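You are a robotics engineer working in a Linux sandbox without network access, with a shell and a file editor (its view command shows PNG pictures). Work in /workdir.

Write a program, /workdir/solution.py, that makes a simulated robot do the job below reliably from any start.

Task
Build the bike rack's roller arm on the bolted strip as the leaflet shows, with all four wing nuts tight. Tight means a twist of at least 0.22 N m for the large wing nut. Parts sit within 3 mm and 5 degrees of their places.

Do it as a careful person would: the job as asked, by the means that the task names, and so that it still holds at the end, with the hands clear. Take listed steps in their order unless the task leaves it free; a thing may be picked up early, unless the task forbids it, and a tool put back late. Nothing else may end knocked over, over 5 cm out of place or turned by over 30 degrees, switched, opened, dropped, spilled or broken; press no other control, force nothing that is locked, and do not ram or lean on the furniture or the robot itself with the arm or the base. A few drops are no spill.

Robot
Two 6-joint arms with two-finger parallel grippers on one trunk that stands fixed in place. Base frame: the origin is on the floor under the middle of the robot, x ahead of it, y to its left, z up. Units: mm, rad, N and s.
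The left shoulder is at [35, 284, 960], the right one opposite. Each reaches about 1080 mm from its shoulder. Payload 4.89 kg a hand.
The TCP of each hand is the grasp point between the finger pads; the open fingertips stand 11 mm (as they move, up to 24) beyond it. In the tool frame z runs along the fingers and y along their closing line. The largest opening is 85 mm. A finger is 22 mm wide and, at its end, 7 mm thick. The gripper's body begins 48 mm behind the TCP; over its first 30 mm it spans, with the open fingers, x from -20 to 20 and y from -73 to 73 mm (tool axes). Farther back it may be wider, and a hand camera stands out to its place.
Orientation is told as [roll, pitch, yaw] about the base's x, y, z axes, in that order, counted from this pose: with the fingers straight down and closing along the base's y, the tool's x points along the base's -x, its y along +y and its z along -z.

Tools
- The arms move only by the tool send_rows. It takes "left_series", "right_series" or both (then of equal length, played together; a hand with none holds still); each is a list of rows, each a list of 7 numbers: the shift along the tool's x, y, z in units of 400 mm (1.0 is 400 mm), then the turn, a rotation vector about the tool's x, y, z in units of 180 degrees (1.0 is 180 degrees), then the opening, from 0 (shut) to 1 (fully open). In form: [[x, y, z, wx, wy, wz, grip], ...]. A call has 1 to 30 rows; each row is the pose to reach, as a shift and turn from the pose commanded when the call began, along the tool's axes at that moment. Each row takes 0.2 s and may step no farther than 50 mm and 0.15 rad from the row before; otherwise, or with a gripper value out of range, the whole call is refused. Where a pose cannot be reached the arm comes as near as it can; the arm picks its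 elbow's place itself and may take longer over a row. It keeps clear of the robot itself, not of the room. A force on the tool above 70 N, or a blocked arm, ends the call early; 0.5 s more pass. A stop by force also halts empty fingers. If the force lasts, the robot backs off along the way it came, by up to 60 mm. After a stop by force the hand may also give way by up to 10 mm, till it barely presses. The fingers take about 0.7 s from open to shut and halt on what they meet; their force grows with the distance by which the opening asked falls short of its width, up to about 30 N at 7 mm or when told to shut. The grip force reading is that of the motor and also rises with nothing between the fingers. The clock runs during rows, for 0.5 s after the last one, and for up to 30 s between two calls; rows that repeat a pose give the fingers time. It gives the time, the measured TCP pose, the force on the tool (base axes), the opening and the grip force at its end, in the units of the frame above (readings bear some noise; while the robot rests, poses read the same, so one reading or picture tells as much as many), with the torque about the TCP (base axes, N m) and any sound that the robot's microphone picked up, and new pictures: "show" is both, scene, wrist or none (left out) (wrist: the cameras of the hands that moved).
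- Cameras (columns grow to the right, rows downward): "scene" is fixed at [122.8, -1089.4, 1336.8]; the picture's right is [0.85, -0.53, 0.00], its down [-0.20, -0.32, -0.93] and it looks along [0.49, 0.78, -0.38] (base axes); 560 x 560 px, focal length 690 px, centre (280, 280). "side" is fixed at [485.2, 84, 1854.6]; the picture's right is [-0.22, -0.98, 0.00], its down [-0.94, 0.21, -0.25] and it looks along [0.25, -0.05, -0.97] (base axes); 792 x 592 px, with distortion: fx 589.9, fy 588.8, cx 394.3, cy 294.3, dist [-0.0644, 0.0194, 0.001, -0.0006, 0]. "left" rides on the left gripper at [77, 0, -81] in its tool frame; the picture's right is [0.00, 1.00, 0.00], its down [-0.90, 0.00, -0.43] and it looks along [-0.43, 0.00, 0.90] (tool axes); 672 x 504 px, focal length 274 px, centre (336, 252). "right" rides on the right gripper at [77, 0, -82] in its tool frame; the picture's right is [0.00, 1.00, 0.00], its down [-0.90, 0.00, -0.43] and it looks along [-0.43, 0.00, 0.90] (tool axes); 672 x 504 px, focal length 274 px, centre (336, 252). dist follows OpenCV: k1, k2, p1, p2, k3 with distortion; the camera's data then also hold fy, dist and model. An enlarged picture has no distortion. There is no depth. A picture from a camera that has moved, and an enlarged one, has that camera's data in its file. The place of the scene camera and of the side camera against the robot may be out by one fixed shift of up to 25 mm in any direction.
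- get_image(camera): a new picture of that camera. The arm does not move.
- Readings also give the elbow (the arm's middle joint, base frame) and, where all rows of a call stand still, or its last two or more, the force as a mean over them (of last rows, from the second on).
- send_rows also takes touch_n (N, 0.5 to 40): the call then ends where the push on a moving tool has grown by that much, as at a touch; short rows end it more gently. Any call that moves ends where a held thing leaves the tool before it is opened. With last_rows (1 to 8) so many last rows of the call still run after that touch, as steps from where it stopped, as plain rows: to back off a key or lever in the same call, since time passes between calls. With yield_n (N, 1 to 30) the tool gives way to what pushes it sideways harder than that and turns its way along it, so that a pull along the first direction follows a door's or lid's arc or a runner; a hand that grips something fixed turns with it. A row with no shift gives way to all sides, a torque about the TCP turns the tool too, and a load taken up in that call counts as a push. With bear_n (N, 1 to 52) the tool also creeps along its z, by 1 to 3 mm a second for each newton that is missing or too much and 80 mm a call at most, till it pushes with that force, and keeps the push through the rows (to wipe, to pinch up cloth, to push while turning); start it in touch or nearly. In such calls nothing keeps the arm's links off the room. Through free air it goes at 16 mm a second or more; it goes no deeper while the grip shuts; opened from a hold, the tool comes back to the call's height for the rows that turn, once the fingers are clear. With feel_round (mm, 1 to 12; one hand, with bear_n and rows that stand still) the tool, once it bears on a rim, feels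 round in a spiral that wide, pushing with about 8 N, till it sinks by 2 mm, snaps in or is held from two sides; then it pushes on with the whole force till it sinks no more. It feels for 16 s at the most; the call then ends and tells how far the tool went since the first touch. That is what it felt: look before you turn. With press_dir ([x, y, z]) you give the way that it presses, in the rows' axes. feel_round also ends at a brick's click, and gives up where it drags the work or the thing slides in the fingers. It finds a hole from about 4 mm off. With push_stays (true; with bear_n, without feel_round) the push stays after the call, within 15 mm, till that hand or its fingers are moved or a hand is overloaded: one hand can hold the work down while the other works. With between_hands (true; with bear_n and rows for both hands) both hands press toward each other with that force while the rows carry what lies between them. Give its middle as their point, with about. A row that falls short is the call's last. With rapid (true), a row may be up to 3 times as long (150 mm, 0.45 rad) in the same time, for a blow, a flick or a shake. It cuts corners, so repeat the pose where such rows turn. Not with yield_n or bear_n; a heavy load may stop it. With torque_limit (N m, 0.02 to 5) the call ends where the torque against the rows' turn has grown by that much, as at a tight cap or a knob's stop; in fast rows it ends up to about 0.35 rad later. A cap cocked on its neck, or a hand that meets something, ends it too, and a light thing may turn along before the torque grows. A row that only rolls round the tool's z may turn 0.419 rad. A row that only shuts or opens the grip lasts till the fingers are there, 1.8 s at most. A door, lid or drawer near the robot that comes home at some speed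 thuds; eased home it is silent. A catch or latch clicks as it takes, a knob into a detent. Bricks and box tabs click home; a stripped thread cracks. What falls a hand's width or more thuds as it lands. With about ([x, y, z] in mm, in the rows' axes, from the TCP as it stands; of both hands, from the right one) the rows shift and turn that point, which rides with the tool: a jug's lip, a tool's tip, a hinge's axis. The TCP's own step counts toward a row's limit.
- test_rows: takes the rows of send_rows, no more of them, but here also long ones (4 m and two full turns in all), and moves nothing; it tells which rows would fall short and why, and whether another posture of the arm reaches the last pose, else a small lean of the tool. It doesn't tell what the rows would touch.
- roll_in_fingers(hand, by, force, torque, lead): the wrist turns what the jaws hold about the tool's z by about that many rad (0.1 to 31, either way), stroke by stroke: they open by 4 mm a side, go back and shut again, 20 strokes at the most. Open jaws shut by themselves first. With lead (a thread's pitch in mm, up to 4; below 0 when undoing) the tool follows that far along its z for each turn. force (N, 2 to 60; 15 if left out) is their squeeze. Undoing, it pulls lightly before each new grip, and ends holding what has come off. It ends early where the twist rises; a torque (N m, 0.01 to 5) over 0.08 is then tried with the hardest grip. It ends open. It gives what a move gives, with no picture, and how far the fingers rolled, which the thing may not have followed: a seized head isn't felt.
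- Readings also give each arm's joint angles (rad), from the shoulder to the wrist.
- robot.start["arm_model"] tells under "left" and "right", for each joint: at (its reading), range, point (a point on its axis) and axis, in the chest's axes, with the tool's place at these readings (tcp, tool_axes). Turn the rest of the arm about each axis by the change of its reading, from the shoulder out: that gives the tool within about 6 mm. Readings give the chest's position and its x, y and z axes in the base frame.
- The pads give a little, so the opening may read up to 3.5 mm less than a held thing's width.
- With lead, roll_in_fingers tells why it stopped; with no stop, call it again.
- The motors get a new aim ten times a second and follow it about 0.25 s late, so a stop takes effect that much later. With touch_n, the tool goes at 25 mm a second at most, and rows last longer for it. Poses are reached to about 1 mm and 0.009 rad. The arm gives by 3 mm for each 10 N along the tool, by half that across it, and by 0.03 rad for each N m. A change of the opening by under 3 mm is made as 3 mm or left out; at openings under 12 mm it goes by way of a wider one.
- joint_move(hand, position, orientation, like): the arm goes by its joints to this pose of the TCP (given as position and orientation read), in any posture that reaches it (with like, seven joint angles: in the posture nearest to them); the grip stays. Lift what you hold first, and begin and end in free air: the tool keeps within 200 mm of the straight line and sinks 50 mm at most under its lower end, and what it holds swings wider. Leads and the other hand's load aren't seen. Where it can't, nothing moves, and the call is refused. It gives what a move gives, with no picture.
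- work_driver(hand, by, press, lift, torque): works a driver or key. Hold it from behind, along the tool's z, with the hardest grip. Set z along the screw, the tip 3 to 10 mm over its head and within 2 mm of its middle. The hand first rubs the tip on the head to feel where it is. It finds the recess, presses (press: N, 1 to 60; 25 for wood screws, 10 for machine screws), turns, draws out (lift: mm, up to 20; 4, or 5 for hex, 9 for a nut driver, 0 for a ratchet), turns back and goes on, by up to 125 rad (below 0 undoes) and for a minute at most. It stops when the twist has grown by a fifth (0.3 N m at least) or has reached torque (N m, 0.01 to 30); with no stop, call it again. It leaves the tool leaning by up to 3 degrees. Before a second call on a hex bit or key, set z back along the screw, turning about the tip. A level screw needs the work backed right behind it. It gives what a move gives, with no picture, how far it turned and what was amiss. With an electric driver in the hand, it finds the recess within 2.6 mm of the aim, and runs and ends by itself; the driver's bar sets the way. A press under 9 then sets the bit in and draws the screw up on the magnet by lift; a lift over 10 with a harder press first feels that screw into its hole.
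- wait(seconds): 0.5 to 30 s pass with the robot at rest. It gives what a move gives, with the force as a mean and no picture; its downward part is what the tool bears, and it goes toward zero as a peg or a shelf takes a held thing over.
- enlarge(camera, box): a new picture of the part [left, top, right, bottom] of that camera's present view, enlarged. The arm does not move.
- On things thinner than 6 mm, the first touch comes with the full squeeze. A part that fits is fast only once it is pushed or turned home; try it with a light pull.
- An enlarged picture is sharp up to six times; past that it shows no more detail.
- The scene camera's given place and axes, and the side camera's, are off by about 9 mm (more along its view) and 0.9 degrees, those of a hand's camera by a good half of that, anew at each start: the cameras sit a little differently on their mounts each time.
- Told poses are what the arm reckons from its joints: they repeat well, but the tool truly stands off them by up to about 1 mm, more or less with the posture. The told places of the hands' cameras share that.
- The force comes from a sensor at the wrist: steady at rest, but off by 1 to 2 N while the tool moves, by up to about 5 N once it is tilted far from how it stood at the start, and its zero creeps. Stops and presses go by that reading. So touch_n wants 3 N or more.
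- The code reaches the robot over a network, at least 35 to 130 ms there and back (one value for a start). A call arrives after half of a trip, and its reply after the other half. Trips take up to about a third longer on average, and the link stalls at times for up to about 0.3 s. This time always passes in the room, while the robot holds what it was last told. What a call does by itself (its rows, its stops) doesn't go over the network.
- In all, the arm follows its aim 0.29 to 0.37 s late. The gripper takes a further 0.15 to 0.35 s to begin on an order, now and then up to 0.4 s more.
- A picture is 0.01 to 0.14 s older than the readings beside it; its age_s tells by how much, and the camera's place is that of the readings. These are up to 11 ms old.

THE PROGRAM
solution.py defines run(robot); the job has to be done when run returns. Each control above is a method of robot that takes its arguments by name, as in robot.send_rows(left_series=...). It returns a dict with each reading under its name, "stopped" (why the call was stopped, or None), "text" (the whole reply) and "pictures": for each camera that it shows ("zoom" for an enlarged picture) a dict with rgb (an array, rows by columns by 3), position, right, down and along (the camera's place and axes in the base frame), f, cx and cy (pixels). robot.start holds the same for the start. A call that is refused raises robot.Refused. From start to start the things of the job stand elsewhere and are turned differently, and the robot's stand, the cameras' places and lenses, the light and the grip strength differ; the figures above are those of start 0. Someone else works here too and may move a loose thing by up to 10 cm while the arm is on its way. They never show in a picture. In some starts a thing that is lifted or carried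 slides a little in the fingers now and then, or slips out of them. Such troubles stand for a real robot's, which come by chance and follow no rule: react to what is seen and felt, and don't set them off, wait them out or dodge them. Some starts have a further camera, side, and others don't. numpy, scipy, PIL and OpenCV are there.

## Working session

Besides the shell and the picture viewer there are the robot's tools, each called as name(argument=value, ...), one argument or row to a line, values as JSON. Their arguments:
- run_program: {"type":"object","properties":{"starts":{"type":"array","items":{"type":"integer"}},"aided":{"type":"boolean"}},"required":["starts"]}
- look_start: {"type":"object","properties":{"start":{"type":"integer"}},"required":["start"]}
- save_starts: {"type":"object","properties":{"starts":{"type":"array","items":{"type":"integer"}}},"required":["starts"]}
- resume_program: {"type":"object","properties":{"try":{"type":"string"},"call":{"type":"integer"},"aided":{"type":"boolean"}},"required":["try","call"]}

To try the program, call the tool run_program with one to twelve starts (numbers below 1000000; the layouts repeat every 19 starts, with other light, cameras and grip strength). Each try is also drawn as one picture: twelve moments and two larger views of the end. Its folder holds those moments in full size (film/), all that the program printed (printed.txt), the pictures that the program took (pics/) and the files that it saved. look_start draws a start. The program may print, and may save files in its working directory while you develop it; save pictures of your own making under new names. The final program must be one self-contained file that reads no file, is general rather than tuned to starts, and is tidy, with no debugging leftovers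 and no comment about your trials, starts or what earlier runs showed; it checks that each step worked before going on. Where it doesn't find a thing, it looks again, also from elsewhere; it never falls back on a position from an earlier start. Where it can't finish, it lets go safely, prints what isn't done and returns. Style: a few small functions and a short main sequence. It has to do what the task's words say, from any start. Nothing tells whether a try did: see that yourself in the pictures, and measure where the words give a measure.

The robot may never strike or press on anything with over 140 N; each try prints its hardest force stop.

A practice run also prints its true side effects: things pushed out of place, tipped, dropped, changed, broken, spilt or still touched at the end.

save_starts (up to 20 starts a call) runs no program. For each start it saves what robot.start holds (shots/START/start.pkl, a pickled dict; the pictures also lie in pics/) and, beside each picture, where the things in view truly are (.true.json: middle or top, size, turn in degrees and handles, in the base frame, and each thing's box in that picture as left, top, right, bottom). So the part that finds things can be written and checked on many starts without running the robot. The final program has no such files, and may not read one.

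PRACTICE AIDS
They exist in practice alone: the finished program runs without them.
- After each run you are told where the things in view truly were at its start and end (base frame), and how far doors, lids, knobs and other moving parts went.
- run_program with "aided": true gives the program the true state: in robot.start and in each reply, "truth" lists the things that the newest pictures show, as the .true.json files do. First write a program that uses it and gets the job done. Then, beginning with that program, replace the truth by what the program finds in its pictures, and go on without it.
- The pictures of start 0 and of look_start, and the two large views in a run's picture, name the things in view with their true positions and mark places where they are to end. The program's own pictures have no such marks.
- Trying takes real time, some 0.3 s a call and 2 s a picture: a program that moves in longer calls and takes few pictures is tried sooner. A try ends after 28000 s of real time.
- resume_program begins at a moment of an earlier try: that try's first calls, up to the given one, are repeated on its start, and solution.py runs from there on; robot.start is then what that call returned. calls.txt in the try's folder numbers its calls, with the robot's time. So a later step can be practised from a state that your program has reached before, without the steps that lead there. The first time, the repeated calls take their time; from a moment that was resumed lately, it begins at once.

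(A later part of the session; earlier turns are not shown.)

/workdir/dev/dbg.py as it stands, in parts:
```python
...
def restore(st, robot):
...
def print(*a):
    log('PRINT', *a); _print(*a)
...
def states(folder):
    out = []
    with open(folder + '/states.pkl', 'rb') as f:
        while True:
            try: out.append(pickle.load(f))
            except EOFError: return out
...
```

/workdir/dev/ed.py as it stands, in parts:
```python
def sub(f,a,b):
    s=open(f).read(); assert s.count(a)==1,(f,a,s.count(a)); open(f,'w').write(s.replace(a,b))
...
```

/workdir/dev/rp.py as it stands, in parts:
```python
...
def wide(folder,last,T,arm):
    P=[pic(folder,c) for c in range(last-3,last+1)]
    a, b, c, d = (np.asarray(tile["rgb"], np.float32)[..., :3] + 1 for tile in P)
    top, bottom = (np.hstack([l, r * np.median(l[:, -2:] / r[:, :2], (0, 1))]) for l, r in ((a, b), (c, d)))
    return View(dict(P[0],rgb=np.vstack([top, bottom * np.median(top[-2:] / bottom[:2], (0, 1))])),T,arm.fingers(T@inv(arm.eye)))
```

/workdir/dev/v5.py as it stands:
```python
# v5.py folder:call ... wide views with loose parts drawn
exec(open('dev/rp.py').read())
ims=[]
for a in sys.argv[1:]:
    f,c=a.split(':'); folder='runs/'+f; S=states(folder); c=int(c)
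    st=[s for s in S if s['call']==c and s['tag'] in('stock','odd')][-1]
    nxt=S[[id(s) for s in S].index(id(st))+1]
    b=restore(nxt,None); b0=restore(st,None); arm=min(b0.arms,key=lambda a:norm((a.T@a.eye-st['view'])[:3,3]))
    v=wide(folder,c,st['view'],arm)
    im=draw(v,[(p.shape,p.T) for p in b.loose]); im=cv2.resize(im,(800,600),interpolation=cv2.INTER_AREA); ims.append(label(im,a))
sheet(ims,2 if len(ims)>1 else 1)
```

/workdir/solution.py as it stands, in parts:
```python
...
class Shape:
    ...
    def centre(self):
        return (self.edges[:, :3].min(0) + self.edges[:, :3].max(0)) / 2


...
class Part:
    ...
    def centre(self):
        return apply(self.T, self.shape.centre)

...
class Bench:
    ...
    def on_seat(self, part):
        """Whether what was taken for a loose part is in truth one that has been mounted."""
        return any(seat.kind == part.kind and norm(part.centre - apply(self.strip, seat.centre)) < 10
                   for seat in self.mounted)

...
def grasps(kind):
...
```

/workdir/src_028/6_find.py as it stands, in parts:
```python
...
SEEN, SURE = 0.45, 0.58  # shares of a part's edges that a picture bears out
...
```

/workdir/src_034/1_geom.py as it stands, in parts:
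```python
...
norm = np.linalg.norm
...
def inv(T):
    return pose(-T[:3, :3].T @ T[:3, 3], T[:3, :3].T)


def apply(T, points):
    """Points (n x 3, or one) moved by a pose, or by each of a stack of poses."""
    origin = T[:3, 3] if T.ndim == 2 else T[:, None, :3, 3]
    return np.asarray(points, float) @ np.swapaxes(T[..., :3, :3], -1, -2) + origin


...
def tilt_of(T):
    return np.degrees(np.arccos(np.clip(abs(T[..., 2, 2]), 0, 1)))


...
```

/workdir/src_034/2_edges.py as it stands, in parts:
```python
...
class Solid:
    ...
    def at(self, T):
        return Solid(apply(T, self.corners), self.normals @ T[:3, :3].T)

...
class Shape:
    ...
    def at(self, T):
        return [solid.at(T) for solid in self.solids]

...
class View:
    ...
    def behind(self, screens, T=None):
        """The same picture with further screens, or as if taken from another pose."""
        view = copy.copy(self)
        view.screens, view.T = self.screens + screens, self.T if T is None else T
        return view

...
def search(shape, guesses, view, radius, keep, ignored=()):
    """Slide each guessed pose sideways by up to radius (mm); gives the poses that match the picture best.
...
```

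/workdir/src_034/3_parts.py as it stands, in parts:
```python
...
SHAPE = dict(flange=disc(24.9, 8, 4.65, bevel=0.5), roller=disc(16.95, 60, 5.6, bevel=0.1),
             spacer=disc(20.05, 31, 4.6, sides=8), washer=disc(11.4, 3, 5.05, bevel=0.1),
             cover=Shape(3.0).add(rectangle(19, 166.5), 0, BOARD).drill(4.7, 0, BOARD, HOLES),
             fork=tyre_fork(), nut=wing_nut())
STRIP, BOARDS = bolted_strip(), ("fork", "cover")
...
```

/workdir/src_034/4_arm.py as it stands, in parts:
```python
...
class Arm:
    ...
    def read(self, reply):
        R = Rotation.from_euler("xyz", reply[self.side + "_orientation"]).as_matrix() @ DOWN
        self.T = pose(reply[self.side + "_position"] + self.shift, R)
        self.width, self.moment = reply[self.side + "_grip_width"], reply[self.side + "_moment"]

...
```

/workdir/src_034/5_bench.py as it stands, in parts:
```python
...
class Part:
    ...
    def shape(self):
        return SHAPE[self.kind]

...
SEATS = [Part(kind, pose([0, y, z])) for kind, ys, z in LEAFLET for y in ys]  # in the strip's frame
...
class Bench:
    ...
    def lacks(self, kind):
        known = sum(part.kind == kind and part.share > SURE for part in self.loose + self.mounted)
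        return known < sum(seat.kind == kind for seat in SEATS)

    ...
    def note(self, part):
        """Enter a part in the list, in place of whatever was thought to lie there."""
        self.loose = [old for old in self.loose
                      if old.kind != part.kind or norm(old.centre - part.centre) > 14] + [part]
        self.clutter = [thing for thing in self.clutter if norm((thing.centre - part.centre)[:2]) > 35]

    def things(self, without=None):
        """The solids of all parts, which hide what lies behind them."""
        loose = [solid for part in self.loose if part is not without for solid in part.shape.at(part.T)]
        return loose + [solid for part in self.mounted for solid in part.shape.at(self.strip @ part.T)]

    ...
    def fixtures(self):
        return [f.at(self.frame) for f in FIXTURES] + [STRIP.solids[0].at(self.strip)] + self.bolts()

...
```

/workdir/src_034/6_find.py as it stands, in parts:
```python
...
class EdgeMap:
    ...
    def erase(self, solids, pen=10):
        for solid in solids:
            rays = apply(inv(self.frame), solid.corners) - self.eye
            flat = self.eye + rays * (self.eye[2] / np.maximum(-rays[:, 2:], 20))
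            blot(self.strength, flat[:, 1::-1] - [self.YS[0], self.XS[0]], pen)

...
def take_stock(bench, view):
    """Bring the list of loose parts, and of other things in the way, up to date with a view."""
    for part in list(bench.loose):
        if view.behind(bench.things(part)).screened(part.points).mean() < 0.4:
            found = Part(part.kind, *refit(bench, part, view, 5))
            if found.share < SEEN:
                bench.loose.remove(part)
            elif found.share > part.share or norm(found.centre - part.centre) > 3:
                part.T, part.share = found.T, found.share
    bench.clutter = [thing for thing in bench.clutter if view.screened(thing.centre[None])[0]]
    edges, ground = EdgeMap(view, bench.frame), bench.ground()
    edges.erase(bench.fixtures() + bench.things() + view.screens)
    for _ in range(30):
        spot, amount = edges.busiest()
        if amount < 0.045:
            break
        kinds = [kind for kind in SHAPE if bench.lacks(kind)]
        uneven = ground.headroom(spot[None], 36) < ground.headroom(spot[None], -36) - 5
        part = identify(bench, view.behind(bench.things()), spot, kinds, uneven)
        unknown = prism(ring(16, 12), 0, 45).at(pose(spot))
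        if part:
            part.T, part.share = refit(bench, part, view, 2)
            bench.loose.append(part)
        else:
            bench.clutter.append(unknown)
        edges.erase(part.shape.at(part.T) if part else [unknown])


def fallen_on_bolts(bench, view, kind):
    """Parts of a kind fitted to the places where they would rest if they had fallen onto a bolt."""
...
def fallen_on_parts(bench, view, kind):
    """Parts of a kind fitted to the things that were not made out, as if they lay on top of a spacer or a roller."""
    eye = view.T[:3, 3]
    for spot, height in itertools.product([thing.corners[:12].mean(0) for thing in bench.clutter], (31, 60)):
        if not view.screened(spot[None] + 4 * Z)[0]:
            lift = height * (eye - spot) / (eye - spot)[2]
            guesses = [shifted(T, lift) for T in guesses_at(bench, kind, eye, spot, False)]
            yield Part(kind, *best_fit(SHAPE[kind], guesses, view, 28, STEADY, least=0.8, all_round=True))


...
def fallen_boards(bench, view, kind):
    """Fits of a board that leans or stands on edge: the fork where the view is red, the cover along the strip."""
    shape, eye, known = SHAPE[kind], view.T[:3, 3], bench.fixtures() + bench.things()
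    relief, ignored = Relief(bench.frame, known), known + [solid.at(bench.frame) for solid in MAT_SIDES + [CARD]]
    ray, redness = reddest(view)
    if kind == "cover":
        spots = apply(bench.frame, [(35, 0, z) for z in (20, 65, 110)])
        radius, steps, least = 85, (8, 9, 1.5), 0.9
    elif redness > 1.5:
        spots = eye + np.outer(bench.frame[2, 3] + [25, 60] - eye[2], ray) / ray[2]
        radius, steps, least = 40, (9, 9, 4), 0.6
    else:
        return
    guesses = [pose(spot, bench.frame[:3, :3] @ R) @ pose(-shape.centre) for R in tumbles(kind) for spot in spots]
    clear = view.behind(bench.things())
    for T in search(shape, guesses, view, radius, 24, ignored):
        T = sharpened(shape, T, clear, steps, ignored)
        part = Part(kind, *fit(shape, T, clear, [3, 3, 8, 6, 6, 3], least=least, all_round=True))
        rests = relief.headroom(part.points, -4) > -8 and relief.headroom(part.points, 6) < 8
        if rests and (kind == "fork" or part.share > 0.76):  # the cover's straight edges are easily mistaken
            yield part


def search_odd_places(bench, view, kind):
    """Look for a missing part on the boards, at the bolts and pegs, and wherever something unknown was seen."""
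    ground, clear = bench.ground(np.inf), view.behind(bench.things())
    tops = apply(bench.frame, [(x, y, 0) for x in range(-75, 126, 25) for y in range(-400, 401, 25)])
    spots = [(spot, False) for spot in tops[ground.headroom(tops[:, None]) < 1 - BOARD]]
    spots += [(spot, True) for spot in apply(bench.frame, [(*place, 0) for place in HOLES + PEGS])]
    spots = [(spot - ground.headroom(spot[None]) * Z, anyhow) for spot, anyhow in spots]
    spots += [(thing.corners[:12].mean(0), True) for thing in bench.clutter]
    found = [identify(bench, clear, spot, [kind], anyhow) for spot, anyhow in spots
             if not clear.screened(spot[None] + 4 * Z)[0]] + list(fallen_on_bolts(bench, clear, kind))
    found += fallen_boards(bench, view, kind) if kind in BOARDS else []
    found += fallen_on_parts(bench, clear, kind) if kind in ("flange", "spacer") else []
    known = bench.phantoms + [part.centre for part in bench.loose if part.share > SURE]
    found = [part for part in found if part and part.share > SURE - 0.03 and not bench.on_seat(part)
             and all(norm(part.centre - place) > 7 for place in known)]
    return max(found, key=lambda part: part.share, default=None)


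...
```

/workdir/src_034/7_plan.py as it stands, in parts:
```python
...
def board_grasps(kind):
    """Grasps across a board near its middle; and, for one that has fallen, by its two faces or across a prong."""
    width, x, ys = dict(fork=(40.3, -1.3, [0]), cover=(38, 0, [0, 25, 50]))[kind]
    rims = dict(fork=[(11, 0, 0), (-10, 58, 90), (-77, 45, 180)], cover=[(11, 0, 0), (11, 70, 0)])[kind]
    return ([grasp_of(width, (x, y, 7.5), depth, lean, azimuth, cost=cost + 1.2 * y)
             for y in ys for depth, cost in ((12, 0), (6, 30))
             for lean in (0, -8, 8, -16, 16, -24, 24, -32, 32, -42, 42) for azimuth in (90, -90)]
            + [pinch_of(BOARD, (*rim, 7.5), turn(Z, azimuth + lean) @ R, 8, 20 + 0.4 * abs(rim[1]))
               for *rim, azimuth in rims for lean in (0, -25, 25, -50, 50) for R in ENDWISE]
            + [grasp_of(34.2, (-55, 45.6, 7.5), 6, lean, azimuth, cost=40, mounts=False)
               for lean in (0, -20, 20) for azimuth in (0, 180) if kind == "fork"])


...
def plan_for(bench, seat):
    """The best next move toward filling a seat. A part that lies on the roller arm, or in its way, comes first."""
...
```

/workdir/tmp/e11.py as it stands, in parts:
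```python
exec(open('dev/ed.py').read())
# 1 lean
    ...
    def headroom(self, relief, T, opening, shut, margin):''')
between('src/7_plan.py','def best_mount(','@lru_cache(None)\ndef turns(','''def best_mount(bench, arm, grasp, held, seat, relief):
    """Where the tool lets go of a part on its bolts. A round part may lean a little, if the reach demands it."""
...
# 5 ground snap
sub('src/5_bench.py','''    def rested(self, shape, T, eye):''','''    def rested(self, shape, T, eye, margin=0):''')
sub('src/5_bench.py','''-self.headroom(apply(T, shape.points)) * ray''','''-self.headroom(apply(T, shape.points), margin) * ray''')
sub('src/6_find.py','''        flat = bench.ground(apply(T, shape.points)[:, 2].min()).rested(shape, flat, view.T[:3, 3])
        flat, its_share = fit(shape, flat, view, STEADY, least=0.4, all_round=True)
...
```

```bash
cd /workdir && python3 - <<'EOF'
exec(open('dev/ed.py').read())
f='src/5_bench.py'
sub(f,'''    def things(self, without=None):
        """The solids of all parts, which hide what lies behind them."""
        loose = [solid for part in self.loose if part is not without for solid in part.shape.at(part.T)]''',
'''    def doubtful(self, kind):
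        return [part for part in self.loose if part.kind == kind and part.share <= SURE]

    def things(self, *without):
        """The solids of all parts, which hide what lies behind them."""
        loose = [solid for part in self.loose if part not in without for solid in part.shape.at(part.T)]''')
f='src/6_find.py'
sub(f,'''        edges.erase(part.shape.at(part.T) if part else [unknown])
''','''        edges.erase(part.shape.at(part.T) if part else [unknown])
    doubles = [part for kind in BOARDS if not bench.lacks(kind) for part in bench.doubtful(kind)]
    bench.loose = [part for part in bench.loose if part not in doubles]
''')
sub(f,'''    eye = view.T[:3, 3]
    for spot, height in itertools.product([thing.corners[:12].mean(0) for thing in bench.clutter], (31, 60)):
''','''    eye, doubtful = view.T[:3, 3], bench.doubtful(kind)
    spots = [thing.corners[:12].mean(0) for thing in bench.clutter] + [part.centre for part in doubtful]
    view = view.behind(bench.things(*doubtful))
    for spot, height in itertools.product(spots, (31, 60)):
''')
sub(f,'''fallen_on_parts(bench, clear, kind) if''','''fallen_on_parts(bench, view, kind) if''')
sub(f,'''    shape, eye, known = SHAPE[kind], view.T[:3, 3], bench.fixtures() + bench.things()
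    relief, ignored''','''    shape, eye, others = SHAPE[kind], view.T[:3, 3], bench.things(*bench.doubtful(kind))
    known, clear = bench.fixtures() + others, view.behind(others)
    relief, ignored''')
sub(f,'''    clear = view.behind(bench.things())
    for T in search(shape, guesses, view, radius, 24, ignored):''','''    for T in search(shape, guesses, view, radius, 24, ignored):''')
f='src/7_plan.py'
sub(f,'''    rims = dict(fork=[(11, 0, 0), (-10, 58, 90), (-77, 45, 180)], cover=[(11, 0, 0), (11, 70, 0)])[kind]
''','''    rims = [(11, 0, 0), (-10, 58, 90), (-77, 45, 180)] if kind == "fork" else [(11, y, 0) for y in range(0, 106, 15)]
''')
EOF
bash dev/mk.sh dev/dbg.py; cat > tmp/b7.py <<'EOF'
exec(open('dev/rp.py').read())
import sys,time
name,kind,m=sys.argv[1],sys.argv[2],int(sys.argv[3])
folder='runs/'+name; S=[s for s in states(folder) if s['tag']=='odd']
print([(s['call'],s['mounted']) for s in S])
for st in [s for s in S if s['mounted']==m][-int(sys.argv[4]):]:
    b=restore(st,None); arm=min(b.arms,key=lambda a:norm((a.T@a.eye-st['view'])[:3,3]))
    v=wide(folder,st['call'],st['view'],arm); t=time.time()
    sh=lambda p:(p.kind,round(p.share,2),apply(inv(b.frame),p.centre).round().tolist(),round(tilt_of(p.T)))
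    print(st['call'],[sh(p) for p in b.loose if p.kind==kind])
    if b.lacks(kind):
        p=search_odd_places(b,v,kind); print('   odd',p and sh(p),'%.0fs'%(time.time()-t))
        if p: b.note(p)
    take_stock(b,v); print('   ->',[sh(p) for p in b.loose if p.kind==kind])
    plan=plan_for(b,SEATS[m]); print('   plan %.0f'%plan.cost,plan.part and sh(plan.part),flush=True)
EOF
cat dev/off.py | head -20; grep -h "FAILED\|Not done" runs/034_start7512/log.txt runs/034_start7035/log.txt; tail -12 runs/034_start7512/log.txt | cut -c1-220;  tail -12 runs/034_start7035/log.txt | cut -c1-220
```

```text
# offline helpers
import glob, json, sys, os, pickle, time
for _f in sorted(glob.glob('/workdir/src/[0-9]*.py')): exec(compile(open(_f).read(),_f,'exec'))
np.set_printoptions(precision=2,suppress=True,linewidth=170)
def told_pose(p): return pose(p["position"], Rotation.from_matrix(np.c_[p["right"],p["down"],p["along"]]).as_matrix())
def heading(v): return np.degrees(np.arctan2(v[1], v[0]))
def load(f):
    p=json.load(open(f[:-4]+'.json')); p['rgb']=cv2.imread(f)[:,:,::-1].copy(); return p
def draw(view,items,k=1,crop=None,solids=()):
    im=cv2.resize(view.rgb[:,:,::-1].clip(0,255).astype(np.uint8),None,fx=k,fy=k,interpolation=cv2.INTER_CUBIC); U=[]
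    for s in solids:
        uv=(view.project(s.corners)+0.5)*k-0.5; n=len(uv)//2
        for a in (uv[:n],uv[n:]): cv2.polylines(im,[(a*16).astype(np.int32)],True,(255,255,0),1,cv2.LINE_AA,4)
    for s,T in items:
        _,uv,_,_=view.visible_edges(s,T); U.append(uv)
        for u in (uv+0.5)*k-0.5: cv2.circle(im,tuple((u*16).astype(int)),14,(255,0,255),-1,cv2.LINE_AA,4)
    if crop:
        U=np.vstack(U)*k
        if len(U)==0: U=np.array([[336*k,252*k]])
        c=(U.min(0)+U.max(0))/2; r=max((U.max(0)-U.min(0)).max()*0.65,30)
 571 1299.3 PRINT FAILED no spacer could be put on
 571 1299.3 PRINT Not done: no spacer could be put on. Still to do: spacer, spacer, cover, washer, washer, washer, washer, nut, nut, nut, nut.
 267  625.5 PRINT FAILED no cover could be put on
 267  625.5 PRINT Not done: no cover could be put on. Still to do: cover, washer, washer, washer, washer, nut, nut, nut, nut.
 565 1276.6 stock 0.2s lacks ['spacer'] clutter 12 co0.95 wa0.98 wa0.95 wa0.98 wa0.97 nu0.83 nu0.79 nu0.71/83 sp0.87 nu0.80 sp0.47 sp0.48
 565 1276.6 odd 4.1s spacer 0.75 [ 89. 152.  45.] t88
 565 1276.6 stock 0.2s lacks [] clutter 12 co0.95 wa0.98 wa0.95 wa0.98 wa0.97 nu0.83 nu0.79 nu0.71/83 sp0.87 nu0.80 sp0.47 sp0.48 sp0.75
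 565 1276.6 pick spacer left cost 83 tilt 62 twist 77 open 51 grasp 3 
 568 1289.3   locate spacer 26 0.74 d[ 7.9 -0.1 -1.3] a[-12.  -10.1 -88.8] at [ 96.8 152.   43.8] r-14 e3
 568 1289.3   picked False w 51.60 of 37
 568 1289.3 pick spacer left cost 203 tilt 30 twist 13 open 47 grasp 10 relay
 571 1299.3   locate spacer 26 0.70 d[-29.3  -4.8   5.8] a[  8.1 -52.1   3.5] at [ 67.6 147.2  49.6] r-3 e-50
 571 1299.3   picked False w 47.50 of 37
 571 1299.3 PRINT FAILED no spacer could be put on
 571 1299.3 PRINT Not done: no spacer could be put on. Still to do: spacer, spacer, cover, washer, washer, washer, washer, nut, nut, nut, nut.
 573 1308.2 END
 237  543.5 PRINT Trying again: dropped.
 243  555.5 stock 2.4s lacks [] clutter 13 wa0.91 wa0.90 wa0.87 wa0.82 nu0.79 nu0.71 nu0.74 nu0.70/63 co0.52 co0.92
 243  555.5 PRINT Trying again: no cover can be taken.
 249  579.5 stock 0.2s lacks [] clutter 13 wa0.91 wa0.90 wa0.87 wa0.82 nu0.79 nu0.71 nu0.74 nu0.70/63 co0.52 co0.92
 255  591.3 stock 0.4s lacks [] clutter 13 wa0.91 wa0.90 wa0.87 wa0.82 nu0.79 nu0.71 nu0.74 nu0.70/63 co0.52 co0.92
 255  591.3 PRINT Trying again: no cover can be taken.
 261  613.7 stock 0.2s lacks [] clutter 13 wa0.91 wa0.90 wa0.87 wa0.82 nu0.79 nu0.71 nu0.74 nu0.70/63 co0.52 co0.92
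 267  625.5 stock 0.4s lacks [] clutter 13 wa0.91 wa0.90 wa0.87 wa0.82 nu0.79 nu0.71 nu0.75 nu0.70/63 co0.52 co0.92
 267  625.5 PRINT Trying again: no cover can be taken.
 267  625.5 PRINT FAILED no cover could be put on
 267  625.5 PRINT Not done: no cover could be put on. Still to do: cover, washer, washer, washer, washer, nut, nut, nut, nut.
 269  643.1 END
```

```bash
cd /workdir && export OMP_NUM_THREADS=1; (timeout 400 python3 tmp/b7.py 034_start7512 spacer 9 5 > tmp/b2a.txt 2>&1 &) ; cat > tmp/b8.py <<'EOF'
exec(open('dev/rp.py').read())
for name,m in (('034_start7035',11),('034_start7031',11)):
  folder='runs/'+name; S=[s for s in states(folder) if s['tag']=='stock' and s['mounted']==m]
  for st in S[-2:]:
    b=restore(st,None); arm=min(b.arms,key=lambda a:norm((a.T@a.eye-st['view'])[:3,3]))
    v=wide(folder,st['call'],st['view'],arm)
    sh=lambda p:(p.kind,round(p.share,2),apply(inv(b.frame),p.centre).round().tolist(),round(tilt_of(p.T)))
    take_stock(b,v); print(name,'   ->',[sh(p) for p in b.loose if p.kind=='cover'])
    plan=plan_for(b,SEATS[m]); print('   plan %.0f'%plan.cost,plan.part and sh(plan.part),flush=True)
EOF
timeout 400 python3 tmp/b8.py; sleep 20; cat tmp/b2a.txt
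```

```text
034_start7035    -> [('cover', np.float64(0.92), [102.0, 0.0, 20.0], 0)]
   plan 13 ('cover', np.float64(0.92), [102.0, 0.0, 20.0], 0)
034_start7035    -> [('cover', np.float64(0.92), [102.0, 0.0, 20.0], 0)]
   plan 13 ('cover', np.float64(0.92), [102.0, 0.0, 20.0], 0)
034_start7031    -> [('cover', np.float64(0.86), [48.0, -43.0, 19.0], 80)]
   plan 473 ('cover', np.float64(0.86), [48.0, -43.0, 19.0], 80)
034_start7031    -> [('cover', np.float64(0.86), [48.0, -43.0, 19.0], 80)]
   plan 473 ('cover', np.float64(0.86), [48.0, -43.0, 19.0], 80)
[(180, 4), (185, 4), (223, 5), (228, 5), (233, 5), (264, 5), (307, 6), (312, 6), (317, 6), (322, 6), (328, 6), (420, 9), (436, 9), (511, 9), (544, 9), (565, 9)]
420 [('spacer', np.float64(0.87), [73.0, -356.0, 15.0], 1), ('spacer', np.float64(0.47), [90.0, -372.0, 16.0], 1), ('spacer', np.float64(0.48), [90.0, -382.0, 15.0], 1)]
   odd ('spacer', np.float64(0.61), [89.0, 153.0, 46.0], 87) 4s
   -> [('spacer', np.float64(0.87), [73.0, -356.0, 15.0], 1), ('spacer', np.float64(0.47), [90.0, -372.0, 16.0], 1), ('spacer', np.float64(0.48), [90.0, -382.0, 15.0], 1), ('spacer', np.float64(0.66), [89.0, 153.0, 46.0], 86)]
   plan 86 ('spacer', np.float64(0.66), [89.0, 153.0, 46.0], 86)
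436 [('spacer', np.float64(0.87), [73.0, -356.0, 15.0], 1), ('spacer', np.float64(0.47), [90.0, -372.0, 16.0], 1), ('spacer', np.float64(0.48), [90.0, -382.0, 15.0], 1)]
   odd ('spacer', np.float64(0.61), [91.0, 152.0, 45.0], 90) 4s
   -> [('spacer', np.float64(0.87), [73.0, -356.0, 15.0], 1), ('spacer', np.float64(0.47), [90.0, -372.0, 16.0], 1), ('spacer', np.float64(0.48), [90.0, -382.0, 15.0], 1), ('spacer', np.float64(0.78), [90.0, 152.0, 45.0], 90)]
   plan 92 ('spacer', np.float64(0.78), [90.0, 152.0, 45.0], 90)
511 [('spacer', np.float64(0.87), [73.0, -356.0, 15.0], 1), ('spacer', np.float64(0.47), [90.0, -372.0, 16.0], 1), ('spacer', np.float64(0.48), [90.0, -382.0, 15.0], 1)]
   odd ('spacer', np.float64(0.67), [88.0, 152.0, 45.0], 89) 4s
   -> [('spacer', np.float64(0.87), [73.0, -356.0, 15.0], 1), ('spacer', np.float64(0.47), [90.0, -372.0, 16.0], 1), ('spacer', np.float64(0.48), [90.0, -382.0, 15.0], 1), ('spacer', np.float64(0.79), [89.0, 152.0, 45.0], 89)]
   plan 88 ('spacer', np.float64(0.79), [89.0, 152.0, 45.0], 89)
544 [('spacer', np.float64(0.87), [73.0, -356.0, 15.0], 1), ('spacer', np.float64(0.47), [90.0, -372.0, 16.0], 1), ('spacer', np.float64(0.48), [90.0, -382.0, 15.0], 1)]
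   odd ('spacer', np.float64(0.66), [89.0, 151.0, 44.0], 90) 4s
   -> [('spacer', np.float64(0.87), [73.0, -356.0, 15.0], 1), ('spacer', np.float64(0.47), [90.0, -372.0, 16.0], 1), ('spacer', np.float64(0.48), [90.0, -382.0, 15.0], 1), ('spacer', np.float64(0.72), [90.0, 151.0, 44.0], 90)]
   plan 92 ('spacer', np.float64(0.72), [90.0, 151.0, 44.0], 90)
565 [('spacer', np.float64(0.87), [73.0, -356.0, 15.0], 1), ('spacer', np.float64(0.47), [90.0, -372.0, 16.0], 1), ('spacer', np.float64(0.48), [90.0, -382.0, 15.0], 1)]
   odd ('spacer', np.float64(0.75), [89.0, 152.0, 45.0], 88) 4s
   -> [('spacer', np.float64(0.87), [73.0, -356.0, 15.0], 1), ('spacer', np.float64(0.47), [90.0, -372.0, 16.0], 1), ('spacer', np.float64(0.48), [90.0, -382.0, 15.0], 1), ('spacer', np.float64(0.75), [89.0, 152.0, 45.0], 88)]
   plan 83 ('spacer', np.float64(0.75), [89.0, 152.0, 45.0], 88)
```

```bash
cd /workdir && export OMP_NUM_THREADS=1; timeout 400 python3 tmp/b7.py 034_start7512 spacer 6 5; grep -n "spacer" runs/034_start7512/log.txt | sed -n '/ 420 /,$p' | cut -c1-150 | head -70; timeout 100 python3 dev/v5.py 034_start7512:565
```

```text
[(180, 4), (185, 4), (223, 5), (228, 5), (233, 5), (264, 5), (307, 6), (312, 6), (317, 6), (322, 6), (328, 6), (420, 9), (436, 9), (511, 9), (544, 9), (565, 9)]
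307 [('spacer', np.float64(0.87), [73.0, -356.0, 15.0], 1), ('spacer', np.float64(0.86), [109.0, -298.0, 16.0], 1), ('spacer', np.float64(0.47), [90.0, -372.0, 16.0], 1), ('spacer', np.float64(0.9), [114.0, -255.0, 20.0], 90)]
   odd None 7s
   -> [('spacer', np.float64(0.87), [73.0, -356.0, 15.0], 1), ('spacer', np.float64(0.86), [109.0, -298.0, 16.0], 1), ('spacer', np.float64(0.47), [90.0, -372.0, 16.0], 1), ('spacer', np.float64(0.9), [114.0, -255.0, 20.0], 90)]
   plan 19 ('spacer', np.float64(0.86), [109.0, -298.0, 16.0], 1)
312 [('spacer', np.float64(0.87), [73.0, -356.0, 15.0], 1), ('spacer', np.float64(0.88), [109.0, -299.0, 15.0], 1), ('spacer', np.float64(0.47), [90.0, -372.0, 16.0], 1), ('spacer', np.float64(0.9), [114.0, -255.0, 20.0], 90), ('spacer', np.float64(0.48), [90.0, -382.0, 15.0], 1)]
   odd ('spacer', np.float64(0.88), [79.0, -363.0, 47.0], 0) 6s
   -> [('spacer', np.float64(0.87), [73.0, -356.0, 15.0], 1), ('spacer', np.float64(0.88), [109.0, -299.0, 15.0], 1), ('spacer', np.float64(0.47), [90.0, -372.0, 16.0], 1), ('spacer', np.float64(0.9), [114.0, -255.0, 20.0], 90), ('spacer', np.float64(0.48), [90.0, -382.0, 15.0], 1), ('spacer', np.float64(0.9), [79.0, -362.0, 47.0], 0)]
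   plan 19 ('spacer', np.float64(0.88), [109.0, -299.0, 15.0], 1)
317 [('spacer', np.float64(0.87), [73.0, -356.0, 15.0], 1), ('spacer', np.float64(0.88), [109.0, -299.0, 15.0], 1), ('spacer', np.float64(0.47), [90.0, -372.0, 16.0], 1), ('spacer', np.float64(0.9), [114.0, -255.0, 20.0], 90), ('spacer', np.float64(0.48), [90.0, -382.0, 15.0], 1)]
   odd ('spacer', np.float64(0.9), [79.0, -362.0, 47.0], 1) 8s
   -> [('spacer', np.float64(0.87), [73.0, -356.0, 15.0], 1), ('spacer', np.float64(0.88), [109.0, -299.0, 15.0], 1), ('spacer', np.float64(0.47), [90.0, -372.0, 16.0], 1), ('spacer', np.float64(0.9), [114.0, -255.0, 20.0], 90), ('spacer', np.float64(0.48), [90.0, -382.0, 15.0], 1), ('spacer', np.float64(0.91), [79.0, -362.0, 47.0], 1)]
   plan 19 ('spacer', np.float64(0.88), [109.0, -299.0, 15.0], 1)
322 [('spacer', np.float64(0.87), [73.0, -356.0, 15.0], 1), ('spacer', np.float64(0.88), [109.0, -298.0, 16.0], 1), ('spacer', np.float64(0.47), [90.0, -372.0, 16.0], 1), ('spacer', np.float64(0.9), [114.0, -255.0, 20.0], 90), ('spacer', np.float64(0.48), [90.0, -382.0, 15.0], 1)]
   odd ('spacer', np.float64(0.9), [79.0, -362.0, 46.0], 0) 6s
   -> [('spacer', np.float64(0.87), [73.0, -356.0, 15.0], 1), ('spacer', np.float64(0.88), [109.0, -298.0, 16.0], 1), ('spacer', np.float64(0.47), [90.0, -372.0, 16.0], 1), ('spacer', np.float64(0.9), [114.0, -255.0, 20.0], 90), ('spacer', np.float64(0.48), [90.0, -382.0, 15.0], 1), ('spacer', np.float64(0.9), [79.0, -362.0, 46.0], 1)]
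   plan 19 ('spacer', np.float64(0.88), [109.0, -298.0, 16.0], 1)
328 [('spacer', np.float64(0.87), [73.0, -356.0, 15.0], 1), ('spacer', np.float64(0.88), [109.0, -298.0, 16.0], 1), ('spacer', np.float64(0.47), [90.0, -372.0, 16.0], 1), ('spacer', np.float64(0.9), [114.0, -255.0, 20.0], 90), ('spacer', np.float64(0.48), [90.0, -382.0, 15.0], 1)]
   odd ('spacer', np.float64(0.58), [95.0, 149.0, 46.0], 90) 5s
   -> [('spacer', np.float64(0.87), [73.0, -356.0, 15.0], 1), ('spacer', np.float64(0.88), [109.0, -298.0, 16.0], 1), ('spacer', np.float64(0.47), [90.0, -372.0, 16.0], 1), ('spacer', np.float64(0.9), [114.0, -255.0, 20.0], 90), ('spacer', np.float64(0.48), [90.0, -382.0, 15.0], 1), ('spacer', np.float64(0.58), [95.0, 149.0, 46.0], 90)]
   plan 25 ('spacer', np.float64(0.88), [109.0, -298.0, 16.0], 1)
300: 420  883.0 stock 0.2s lacks ['spacer'] clutter 12 co0.94 wa0.98 wa0.95 wa0.98 wa0.97 nu0.83 nu0.79 nu0.71/83 sp0.87 nu0.80 sp0.47 sp0.48
301: 420  883.0 odd 5.0s spacer 0.61 [ 89. 153.  46.] t87
303: 420  883.0 pick spacer left cost 86 tilt 64 twist 74 open 51 grasp 3 
304: 423  896.8   locate spacer 26 0.72 d[ 8.  -0.7 -2.3] a[-11.4 -13.7 -87.8] at [ 97.  152.3  43.6] r-16 e3
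306: 423  896.8 pick spacer left cost 204 tilt 31 twist 14 open 47 grasp 10 relay
307: 426  907.2   locate spacer 26 0.77 d[-28.2  -4.7   5.5] a[-19.7 -51.4  -8.3] at [ 68.9 147.7  49.2] r-23 e-49
309: 426  907.2 pick spacer left cost 43 tilt 7 twist -162 open 51 grasp 6 
310: 430  920.2   locate spacer 26 0.24 d[0. 0. 0.] a[0. 0. 0.] at [ 68.9 147.7  49.2] r-23 e-49
311: 430  920.2 PRINT Trying again: the spacer is not where it was.
312: 436  930.9 stock 0.2s lacks ['spacer'] clutter 12 co0.94 wa0.98 wa0.95 wa0.98 wa0.97 nu0.83 nu0.79 nu0.71/83 sp0.87 nu0.80 sp0.47 sp0.48
313: 436  930.9 odd 4.0s spacer 0.61 [ 91. 152.  45.] t90
315: 436  930.9 pick spacer left cost 92 tilt 48 twist 85 open 51 grasp 5 
316: 439  944.2   locate spacer 26 0.67 d[ 8.   0.7 -0.3] a[-3.9  0.6  0.1] at [ 97.6 152.5  44.6] r-17 e4
318: 439  944.2 pick spacer right cost 102 tilt 43 twist 72 open 47 grasp 6 
319: 444  963.6   locate spacer 26 0.29 d[0. 0. 0.] a[0. 0. 0.] at [ 97.6 152.5  44.6] r-17 e4
320: 444  963.6 PRINT Trying again: the spacer is not where it was.
322: 451  978.3 pick spacer left cost 129 tilt 51 twist 85 open 51 grasp 5 
323: 454  987.0   locate spacer 26 0.64 d[-1.5  1.6 -0.9] a[-3.3 -0.8  0.7] at [ 92.4 153.2  43.5] r-22 e6
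325: 456  991.3   locate spacer 7 0.57 d[ 0.1  1.5 -0.2] a[ 0.3 -3.  -1.4] at [ 92.5 154.8  43.4] r-25 e6
328: 459  996.4 PRINT Trying again: the fingers missed the spacer.
330: 464 1002.5 pick spacer left cost 169 tilt 46 twist -78 open 47 grasp 6 
331: 467 1010.7   locate spacer 26 0.52 d[ 7.  19.1  5.7] a[-52.7  -3.    1.7] at [ 97.6 171.   49.1] r-17 e54
333: 467 1010.7 pick spacer left cost 107 tilt 34 twist -4 open 51 grasp 1 
334: 470 1019.5   locate spacer 26 0.53 d[22.7 -1.   0.7] a[-23.2  44.6  37. ] at [120.3 170.   49.8] r30 e36
336: 470 1019.5 pick spacer left cost 287 tilt 24 twist -164 open 51 grasp 11 relay
337: 474 1031.5   locate spacer 26 0.55 d[-10.3 -21.7  -4.1] a[-61.9 -13.   64.1] at [110.  148.3  45.7] r90 e0
339: 474 1031.5 pick spacer left cost 262 tilt 60 twist 104 open 51 grasp 3 
340: 479 1050.4   locate spacer 26 0.68 d[-9.   2.3  0.7] a[ 19.9  10.7 -88.2] at [101.  150.6  46.4] r70 e6
342: 479 1050.4 pick spacer left cost 381 tilt 26 twist 3 open 51 grasp 12 relay
343: 482 1060.2   locate spacer 26 0.51 d[-17.7  -0.2   1.4] a[ 0.3 -4.5  1.2] at [ 83.3 150.5  47.8] r68 e11
345: 482 1060.2 pick spacer left cost 372 tilt 44 twist 19 open 43 grasp 10 relay
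346: 485 1066.6   locate spacer 26 0.61 d[ 2.9 -5.2  0. ] a[ 2.5 -4.2 -1.6] at [ 86.2 145.2  47.8] r64 e15
350: 489 1078.4 PRINT Trying again: the fingers missed the spacer.
352: 494 1082.3 pick spacer left cost 399 tilt 16 twist -159 open 51 grasp 11 relay
353: 498 1094.9   locate spacer 26 0.54 d[19.7 -5.  -0.9] a[-23.4  35.    1.3] at [109.5 142.4  47. ] r74 e-16
355: 498 1094.9 pick spacer right cost 172 tilt 30 twist -12 open 51 grasp 6 
356: 504 1116.2   locate spacer 26 0.30 d[0. 0. 0.] a[0. 0. 0.] at [109.5 142.4  47. ] r74 e-16
357: 504 1116.2 PRINT Trying again: the spacer is not where it was.
358: 511 1131.0 stock 0.2s lacks ['spacer'] clutter 12 co0.94 wa0.98 wa0.95 wa0.98 wa0.97 nu0.83 nu0.79 nu0.71/83 sp0.87 nu0.80 sp0.47 sp0.48
359: 511 1131.0 odd 3.9s spacer 0.67 [ 88. 152.  45.] t89
361: 511 1131.0 pick spacer left cost 88 tilt 63 twist 77 open 51 grasp 3 
362: 514 1143.5   locate spacer 26 0.46 d[ 3.4 -0.9 -0.5] a[ 17.6   8.8 -87.8] at [ 92.8 150.9  44.4] r-0 e-4
364: 514 1143.5 pick spacer left cost 400 tilt 4 twist 11 open 51 grasp 12 relay
365: 517 1153.5   locate spacer 26 0.55 d[-9.2 -6.2  3.6] a[ -5.4 -13.2  -3.5] at [ 83.6 144.8  48. ] r-5 e-18
367: 517 1153.5 pick spacer left cost 358 tilt 6 twist 6 open 51 grasp 8 relay
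368: 520 1159.7   locate spacer 26 0.69 d[ 2.6  2.1 -3.2] a[  1.9 -17.4   2.5] at [ 86.3 146.9  44.8] r-2 e-35
370: 520 1159.7 pick spacer left cost 274 tilt 29 twist 157 open 43 grasp 10 relay
371: 524 1172.8   locate spacer 26 0.73 d[20.5  1.5  4.5] a[ 3.2 57.5  0.6] at [106.7 148.4  49.3] r-0 e22
373: 524 1172.8 pick spacer left cost 64 tilt 43 twist 37 open 51 grasp 6 
374: 528 1184.0   locate spacer 26 0.61 d[-23.5  -2.6   0.3] a[-17.8 -57.   -1.9] at [ 83.2 145.8  49.6] r-14 e-35
376: 528 1184.0 pick spacer left cost 187 tilt 17 twist -150 open 51 grasp 10 relay
377: 532 1198.8   locate spacer 26 0.63 d[26.8 -3.  -0.3] a[-3.5 45.6 -0.6] at [109.9 142.8  49.3] r-20 e11
379: 532 1198.8 pick spacer left cost 105 tilt 35 twist -12 open 47 grasp 6 
380: 536 1210.9   locate spacer 26 0.66 d[  6.4 -17.1   0.8] a[ 14.1 -58.2   4.6] at [116.3 125.7  50. ] r-4 e-48
382: 536 1210.9 pick spacer left cost 83 tilt 10 twist 9 open 51 grasp 5 
383: 539 1217.3   locate spacer 26 0.35 d[0. 0. 0.] a[0. 0. 0.] at [116.3 125.7  50. ] r-4 e-48
384: 539 1217.3 PRINT Trying again: the spacer is not where it was.
385: 544 1221.7 stock 0.2s lacks ['spacer'] clutter 12 co0.95 wa0.98 wa0.95 wa0.98 wa0.97 nu0.83 nu0.79 nu0.71/83 sp0.87 nu0.80 sp0.47 sp0.48
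386: 544 1221.7 odd 3.9s spacer 0.66 [ 89. 151.  44.] t90
388: 544 1221.7 pick spacer left cost 92 tilt 48 twist 85 open 51 grasp 5 
389: 547 1234.7   locate spacer 26 0.64 d[1.4 1.4 0.5] a[-3.8 17.  -0.6] at [ 91.3 152.6  44.5] r-0 e4
391: 547 1234.7 pick spacer left cost 86 tilt 64 twist 75 open 51 grasp 3 
392: 550 1239.5   locate spacer 26 0.73 d[ 6.  -0.3 -0.7] a[-11.  -12.8 -88.5] at [ 97.2 152.3  43.8] r-15 e3
394: 550 1239.5 pick spacer left cost 203 tilt 31 twist 14 open 47 grasp 10 relay
395: 553 1249.7   locate spacer 26 0.54 d[-16.8  -1.    0.4] a[14.3  9.4 88.8] at [ 80.5 151.3  44.2] r-0 e-0
397: 553 1249.7 pick spacer left cost 105 tilt 75 twist 63 open 51 grasp 1 
398: 556 1260.4   locate spacer 26 0.62 d[15.5  0.6 -0.5] a[ -0.    0.1 -89.8] at [ 96.  151.9  43.8] r0 e-0
400: 556 1260.4 pick spacer left cost 231 tilt 32 twist 6 open 47 grasp 10 relay
401: 560 1272.2   locate spacer 26 0.32 d[0. 0. 0.] a[0. 0. 0.] at [ 96.  151.9  43.8] r0 e-0
402: 560 1272.2 PRINT Trying again: the spacer is not where it was.
```

View /workdir/tmp/s1.png

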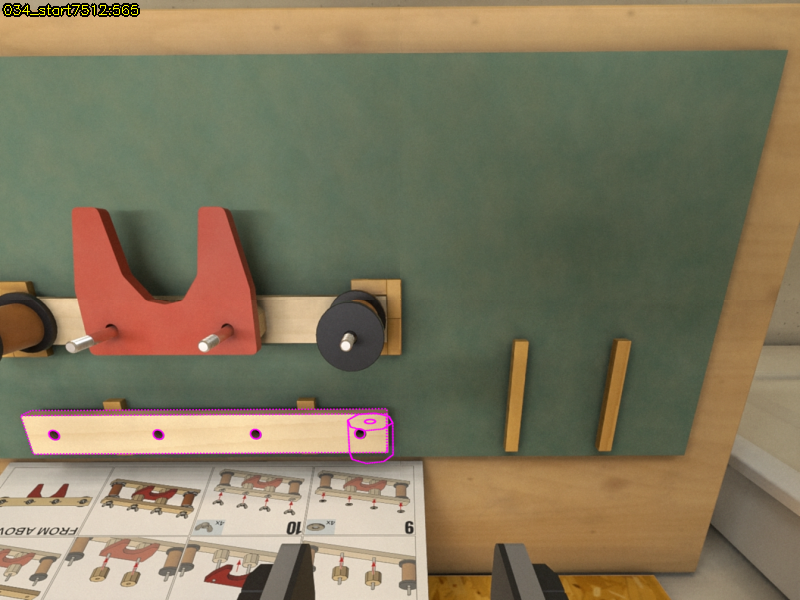

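```bash
cd /workdir && python3 - <<'EOF'
exec(open('dev/ed.py').read())
f='src/6_find.py'
sub(f,'''def search_odd_places(bench, view, kind):''','''def convincing(bench, part):
    """Whether a fit can be trusted; the end of a board looks much like a spacer that lies on it."""
    on_board = part.kind == "spacer" and tilt_of(part.T) > 25 and part.centre[2] > bench.frame[2, 3] + 34
    return part.share > (0.8 if on_board else SURE - 0.03) and not bench.on_seat(part)


def search_odd_places(bench, view, kind):''')
sub(f,'''    found = [part for part in found if part and part.share > SURE - 0.03 and not bench.on_seat(part)
             and all(norm(part.centre - place) > 7 for place in known)]''','''    found = [part for part in found
             if part and convincing(bench, part) and all(norm(part.centre - place) > 7 for place in known)]''')
EOF
export OMP_NUM_THREADS=1; timeout 400 python3 tmp/b7.py 034_start7512 spacer 9 5 | grep -v "^[0-9]\|->" > tmp/b2a.txt 2>&1 &
cd /workdir; export OMP_NUM_THREADS=1; timeout 400 python3 tmp/b7.py 034_start7502 cover 11 3; wait; cat tmp/b2a.txt; bash dev/mk.sh; python3 dev/unused.py; awk 'length>120' solution.py; wc -l solution.py; python3 -m pyflakes solution.py 2>&1 | head
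```

```text
[(62, 1), (337, 11), (342, 11), (357, 11), (362, 11), (380, 11), (385, 11), (400, 11), (405, 11), (420, 11), (425, 11), (440, 11), (445, 11), (647, 17), (652, 17), (699, 18)]
425 [('cover', np.float64(0.56), [56.0, -49.0, 18.0], 3)]
   odd None 47s
   -> [('cover', np.float64(0.56), [56.0, -49.0, 18.0], 3)]
   plan 492 ('cover', np.float64(0.56), [56.0, -49.0, 18.0], 3)
440 [('cover', np.float64(0.52), [56.0, -49.0, 19.0], 1)]
   odd None 45s
   -> [('cover', np.float64(0.52), [56.0, -49.0, 19.0], 1)]
   plan 683 ('cover', np.float64(0.52), [56.0, -49.0, 19.0], 1)
445 [('cover', np.float64(0.56), [57.0, -49.0, 18.0], 3)]
   odd None 48s
   -> [('cover', np.float64(0.56), [57.0, -49.0, 18.0], 3)]
   plan 448 ('cover', np.float64(0.56), [57.0, -49.0, 18.0], 3)
[(180, 4), (185, 4), (223, 5), (228, 5), (233, 5), (264, 5), (307, 6), (312, 6), (317, 6), (322, 6), (328, 6), (420, 9), (436, 9), (511, 9), (544, 9), (565, 9)]
   odd None 4s
   plan inf None
   odd None 4s
   plan inf None
   odd None 4s
   plan inf None
   odd None 4s
   plan inf None
   odd None 4s
   plan inf None
unused def run
unused def __init__
unused def __init__
unused def __init__
unused def __init__
unused def __init__
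unused def __init__
unused def __init__
194 functions; longest [(36, 'pick'), (33, 'search'), (29, 'fit'), (28, 'take_stock'), (25, 'set_down'), (25, 'fill'), (24, 'align'), (21, 'plan_shove')]
longest line 120 0 over 120
['            print(f"Trying again: {trouble}.")', '        print(f"Nothing is built: {trouble}.")', '        print(f"Not done: {slack} wing nuts are not tight." if slack else', '        print(f"Not done: {trouble}. Still to do: {missing or \'checking the wing nuts\'}.")']
1963 solution.py
python3.13: No module named pyflakes
```

```bash
cd /workdir && python3 - <<'EOF'
exec(open('dev/ed.py').read())
f='src/6_find.py'
sub(f,'''    """Whether a fit can be trusted; the end of a board looks much like a spacer that lies on it."""
    on_board = part.kind == "spacer" and tilt_of(part.T) > 25 and part.centre[2] > bench.frame[2, 3] + 34
    return part.share > (0.8 if on_board else SURE - 0.03) and not bench.on_seat(part)
''','''    """Whether a fit shows a new part.

    It must be clearer where a close look showed none, and for a spacer lying on a board, whose end it resembles."""
    phantom = any(norm(part.centre - place) < 7 for place in bench.phantoms)
    on_board = part.kind == "spacer" and tilt_of(part.T) > 25 and part.centre[2] > bench.frame[2, 3] + 34
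    known = any(other.share > SURE and norm(part.centre - other.centre) < 7 for other in bench.loose)
    return part.share > (0.85 if phantom or on_board else SURE - 0.03) and not known and not bench.on_seat(part)
''')
sub(f,'''    known = bench.phantoms + [part.centre for part in bench.loose if part.share > SURE]
    found = [part for part in found
             if part and convincing(bench, part) and all(norm(part.centre - place) > 7 for place in known)]
    return max(found, key=lambda part: part.share, default=None)''','''    return max((part for part in found if part and convincing(bench, part)), key=lambda part: part.share, default=None)''')
EOF
export OMP_NUM_THREADS=1; timeout 400 python3 tmp/b7.py 034_start7512 spacer 6 4 | grep -v "^[0-9]\|->" > tmp/b2a.txt 2>&1 &
cd /workdir; export OMP_NUM_THREADS=1; timeout 400 python3 tmp/b7.py 034_start7502 cover 11 2; wait; cat tmp/b2a.txt; bash dev/mk.sh; python3 dev/unused.py | tail -3; awk 'length>120' solution.py; wc -l solution.py; diff <(cat src_034/[0-9]*.py) solution.py
```

```text
[(62, 1), (337, 11), (342, 11), (357, 11), (362, 11), (380, 11), (385, 11), (400, 11), (405, 11), (420, 11), (425, 11), (440, 11), (445, 11), (647, 17), (652, 17), (699, 18)]
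440 [('cover', np.float64(0.52), [56.0, -49.0, 19.0], 1)]
   odd ('cover', np.float64(0.93), [61.0, -49.0, 15.0], 29) 48s
   -> [('cover', np.float64(0.93), [61.0, -49.0, 15.0], 29)]
   plan 289 ('cover', np.float64(0.93), [61.0, -49.0, 15.0], 29)
445 [('cover', np.float64(0.56), [57.0, -49.0, 18.0], 3)]
   odd ('cover', np.float64(0.93), [61.0, -49.0, 15.0], 29) 56s
   -> [('cover', np.float64(0.93), [61.0, -49.0, 15.0], 29)]
   plan 234 ('cover', np.float64(0.93), [61.0, -49.0, 15.0], 29)
[(180, 4), (185, 4), (223, 5), (228, 5), (233, 5), (264, 5), (307, 6), (312, 6), (317, 6), (322, 6), (328, 6), (420, 9), (436, 9), (511, 9), (544, 9), (565, 9)]
   odd ('spacer', np.float64(0.88), [79.0, -363.0, 47.0], 0) 6s
   plan 19 ('spacer', np.float64(0.88), [109.0, -299.0, 15.0], 1)
   odd ('spacer', np.float64(0.9), [79.0, -362.0, 47.0], 1) 8s
   plan 19 ('spacer', np.float64(0.88), [109.0, -299.0, 15.0], 1)
   odd ('spacer', np.float64(0.9), [79.0, -362.0, 46.0], 0) 6s
   plan 19 ('spacer', np.float64(0.88), [109.0, -298.0, 16.0], 1)
   odd None 4s
   plan 19 ('spacer', np.float64(0.88), [109.0, -298.0, 16.0], 1)
194 functions; longest [(36, 'pick'), (33, 'search'), (29, 'fit'), (28, 'take_stock'), (25, 'set_down'), (25, 'fill'), (24, 'align'), (21, 'plan_shove')]
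longest line 120 0 over 120
['            print(f"Trying again: {trouble}.")', '        print(f"Nothing is built: {trouble}.")', '        print(f"Not done: {slack} wing nuts are not tight." if slack else', '        print(f"Not done: {trouble}. Still to do: {missing or \'checking the wing nuts\'}.")']
1964 solution.py
769c769,772
<     def things(self, without=None):
---
>     def doubtful(self, kind):
>         return [part for part in self.loose if part.kind == kind and part.share <= SURE]
> 
>     def things(self, *without):
771c774
<         loose = [solid for part in self.loose if part is not without for solid in part.shape.at(part.T)]
---
>         loose = [solid for part in self.loose if part not in without for solid in part.shape.at(part.T)]
926a930,931
>     doubles = [part for kind in BOARDS if not bench.lacks(kind) for part in bench.doubtful(kind)]
>     bench.loose = [part for part in bench.loose if part not in doubles]
940,941c945,948
<     eye = view.T[:3, 3]
<     for spot, height in itertools.product([thing.corners[:12].mean(0) for thing in bench.clutter], (31, 60)):
---
>     eye, doubtful = view.T[:3, 3], bench.doubtful(kind)
>     spots = [thing.corners[:12].mean(0) for thing in bench.clutter] + [part.centre for part in doubtful]
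>     view = view.behind(bench.things(*doubtful))
>     for spot, height in itertools.product(spots, (31, 60)):
978c985,986
<     shape, eye, known = SHAPE[kind], view.T[:3, 3], bench.fixtures() + bench.things()
---
>     shape, eye, others = SHAPE[kind], view.T[:3, 3], bench.things(*bench.doubtful(kind))
>     known, clear = bench.fixtures() + others, view.behind(others)
990d997
<     clear = view.behind(bench.things())
998a1006,1015
> def convincing(bench, part):
>     """Whether a fit shows a new part.
> 
>     It must be clearer where a close look showed none, and for a spacer lying on a board, whose end it resembles."""
>     phantom = any(norm(part.centre - place) < 7 for place in bench.phantoms)
>     on_board = part.kind == "spacer" and tilt_of(part.T) > 25 and part.centre[2] > bench.frame[2, 3] + 34
>     known = any(other.share > SURE and norm(part.centre - other.centre) < 7 for other in bench.loose)
>     return part.share > (0.85 if phantom or on_board else SURE - 0.03) and not known and not bench.on_seat(part)
> 
> 
1010,1014c1027,1028
<     found += fallen_on_parts(bench, clear, kind) if kind in ("flange", "spacer") else []
<     known = bench.phantoms + [part.centre for part in bench.loose if part.share > SURE]
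<     found = [part for part in found if part and part.share > SURE - 0.03 and not bench.on_seat(part)
<              and all(norm(part.centre - place) > 7 for place in known)]
<     return max(found, key=lambda part: part.share, default=None)
---
>     found += fallen_on_parts(bench, view, kind) if kind in ("flange", "spacer") else []
>     return max((part for part in found if part and convincing(bench, part)), key=lambda part: part.share, default=None)
1101c1115
<     rims = dict(fork=[(11, 0, 0), (-10, 58, 90), (-77, 45, 180)], cover=[(11, 0, 0), (11, 70, 0)])[kind]
---
>     rims = [(11, 0, 0), (-10, 58, 90), (-77, 45, 180)] if kind == "fork" else [(11, y, 0) for y in range(0, 106, 15)]
```

```bash
cd /workdir && cp -r src src_035 && cp solution.py final_035.py && OMP_NUM_THREADS=1 python3 -c "import solution; print(len(solution.grasps('cover')), len(solution.SEATS))" && rm -rf __pycache__
```

```text
212 20
```

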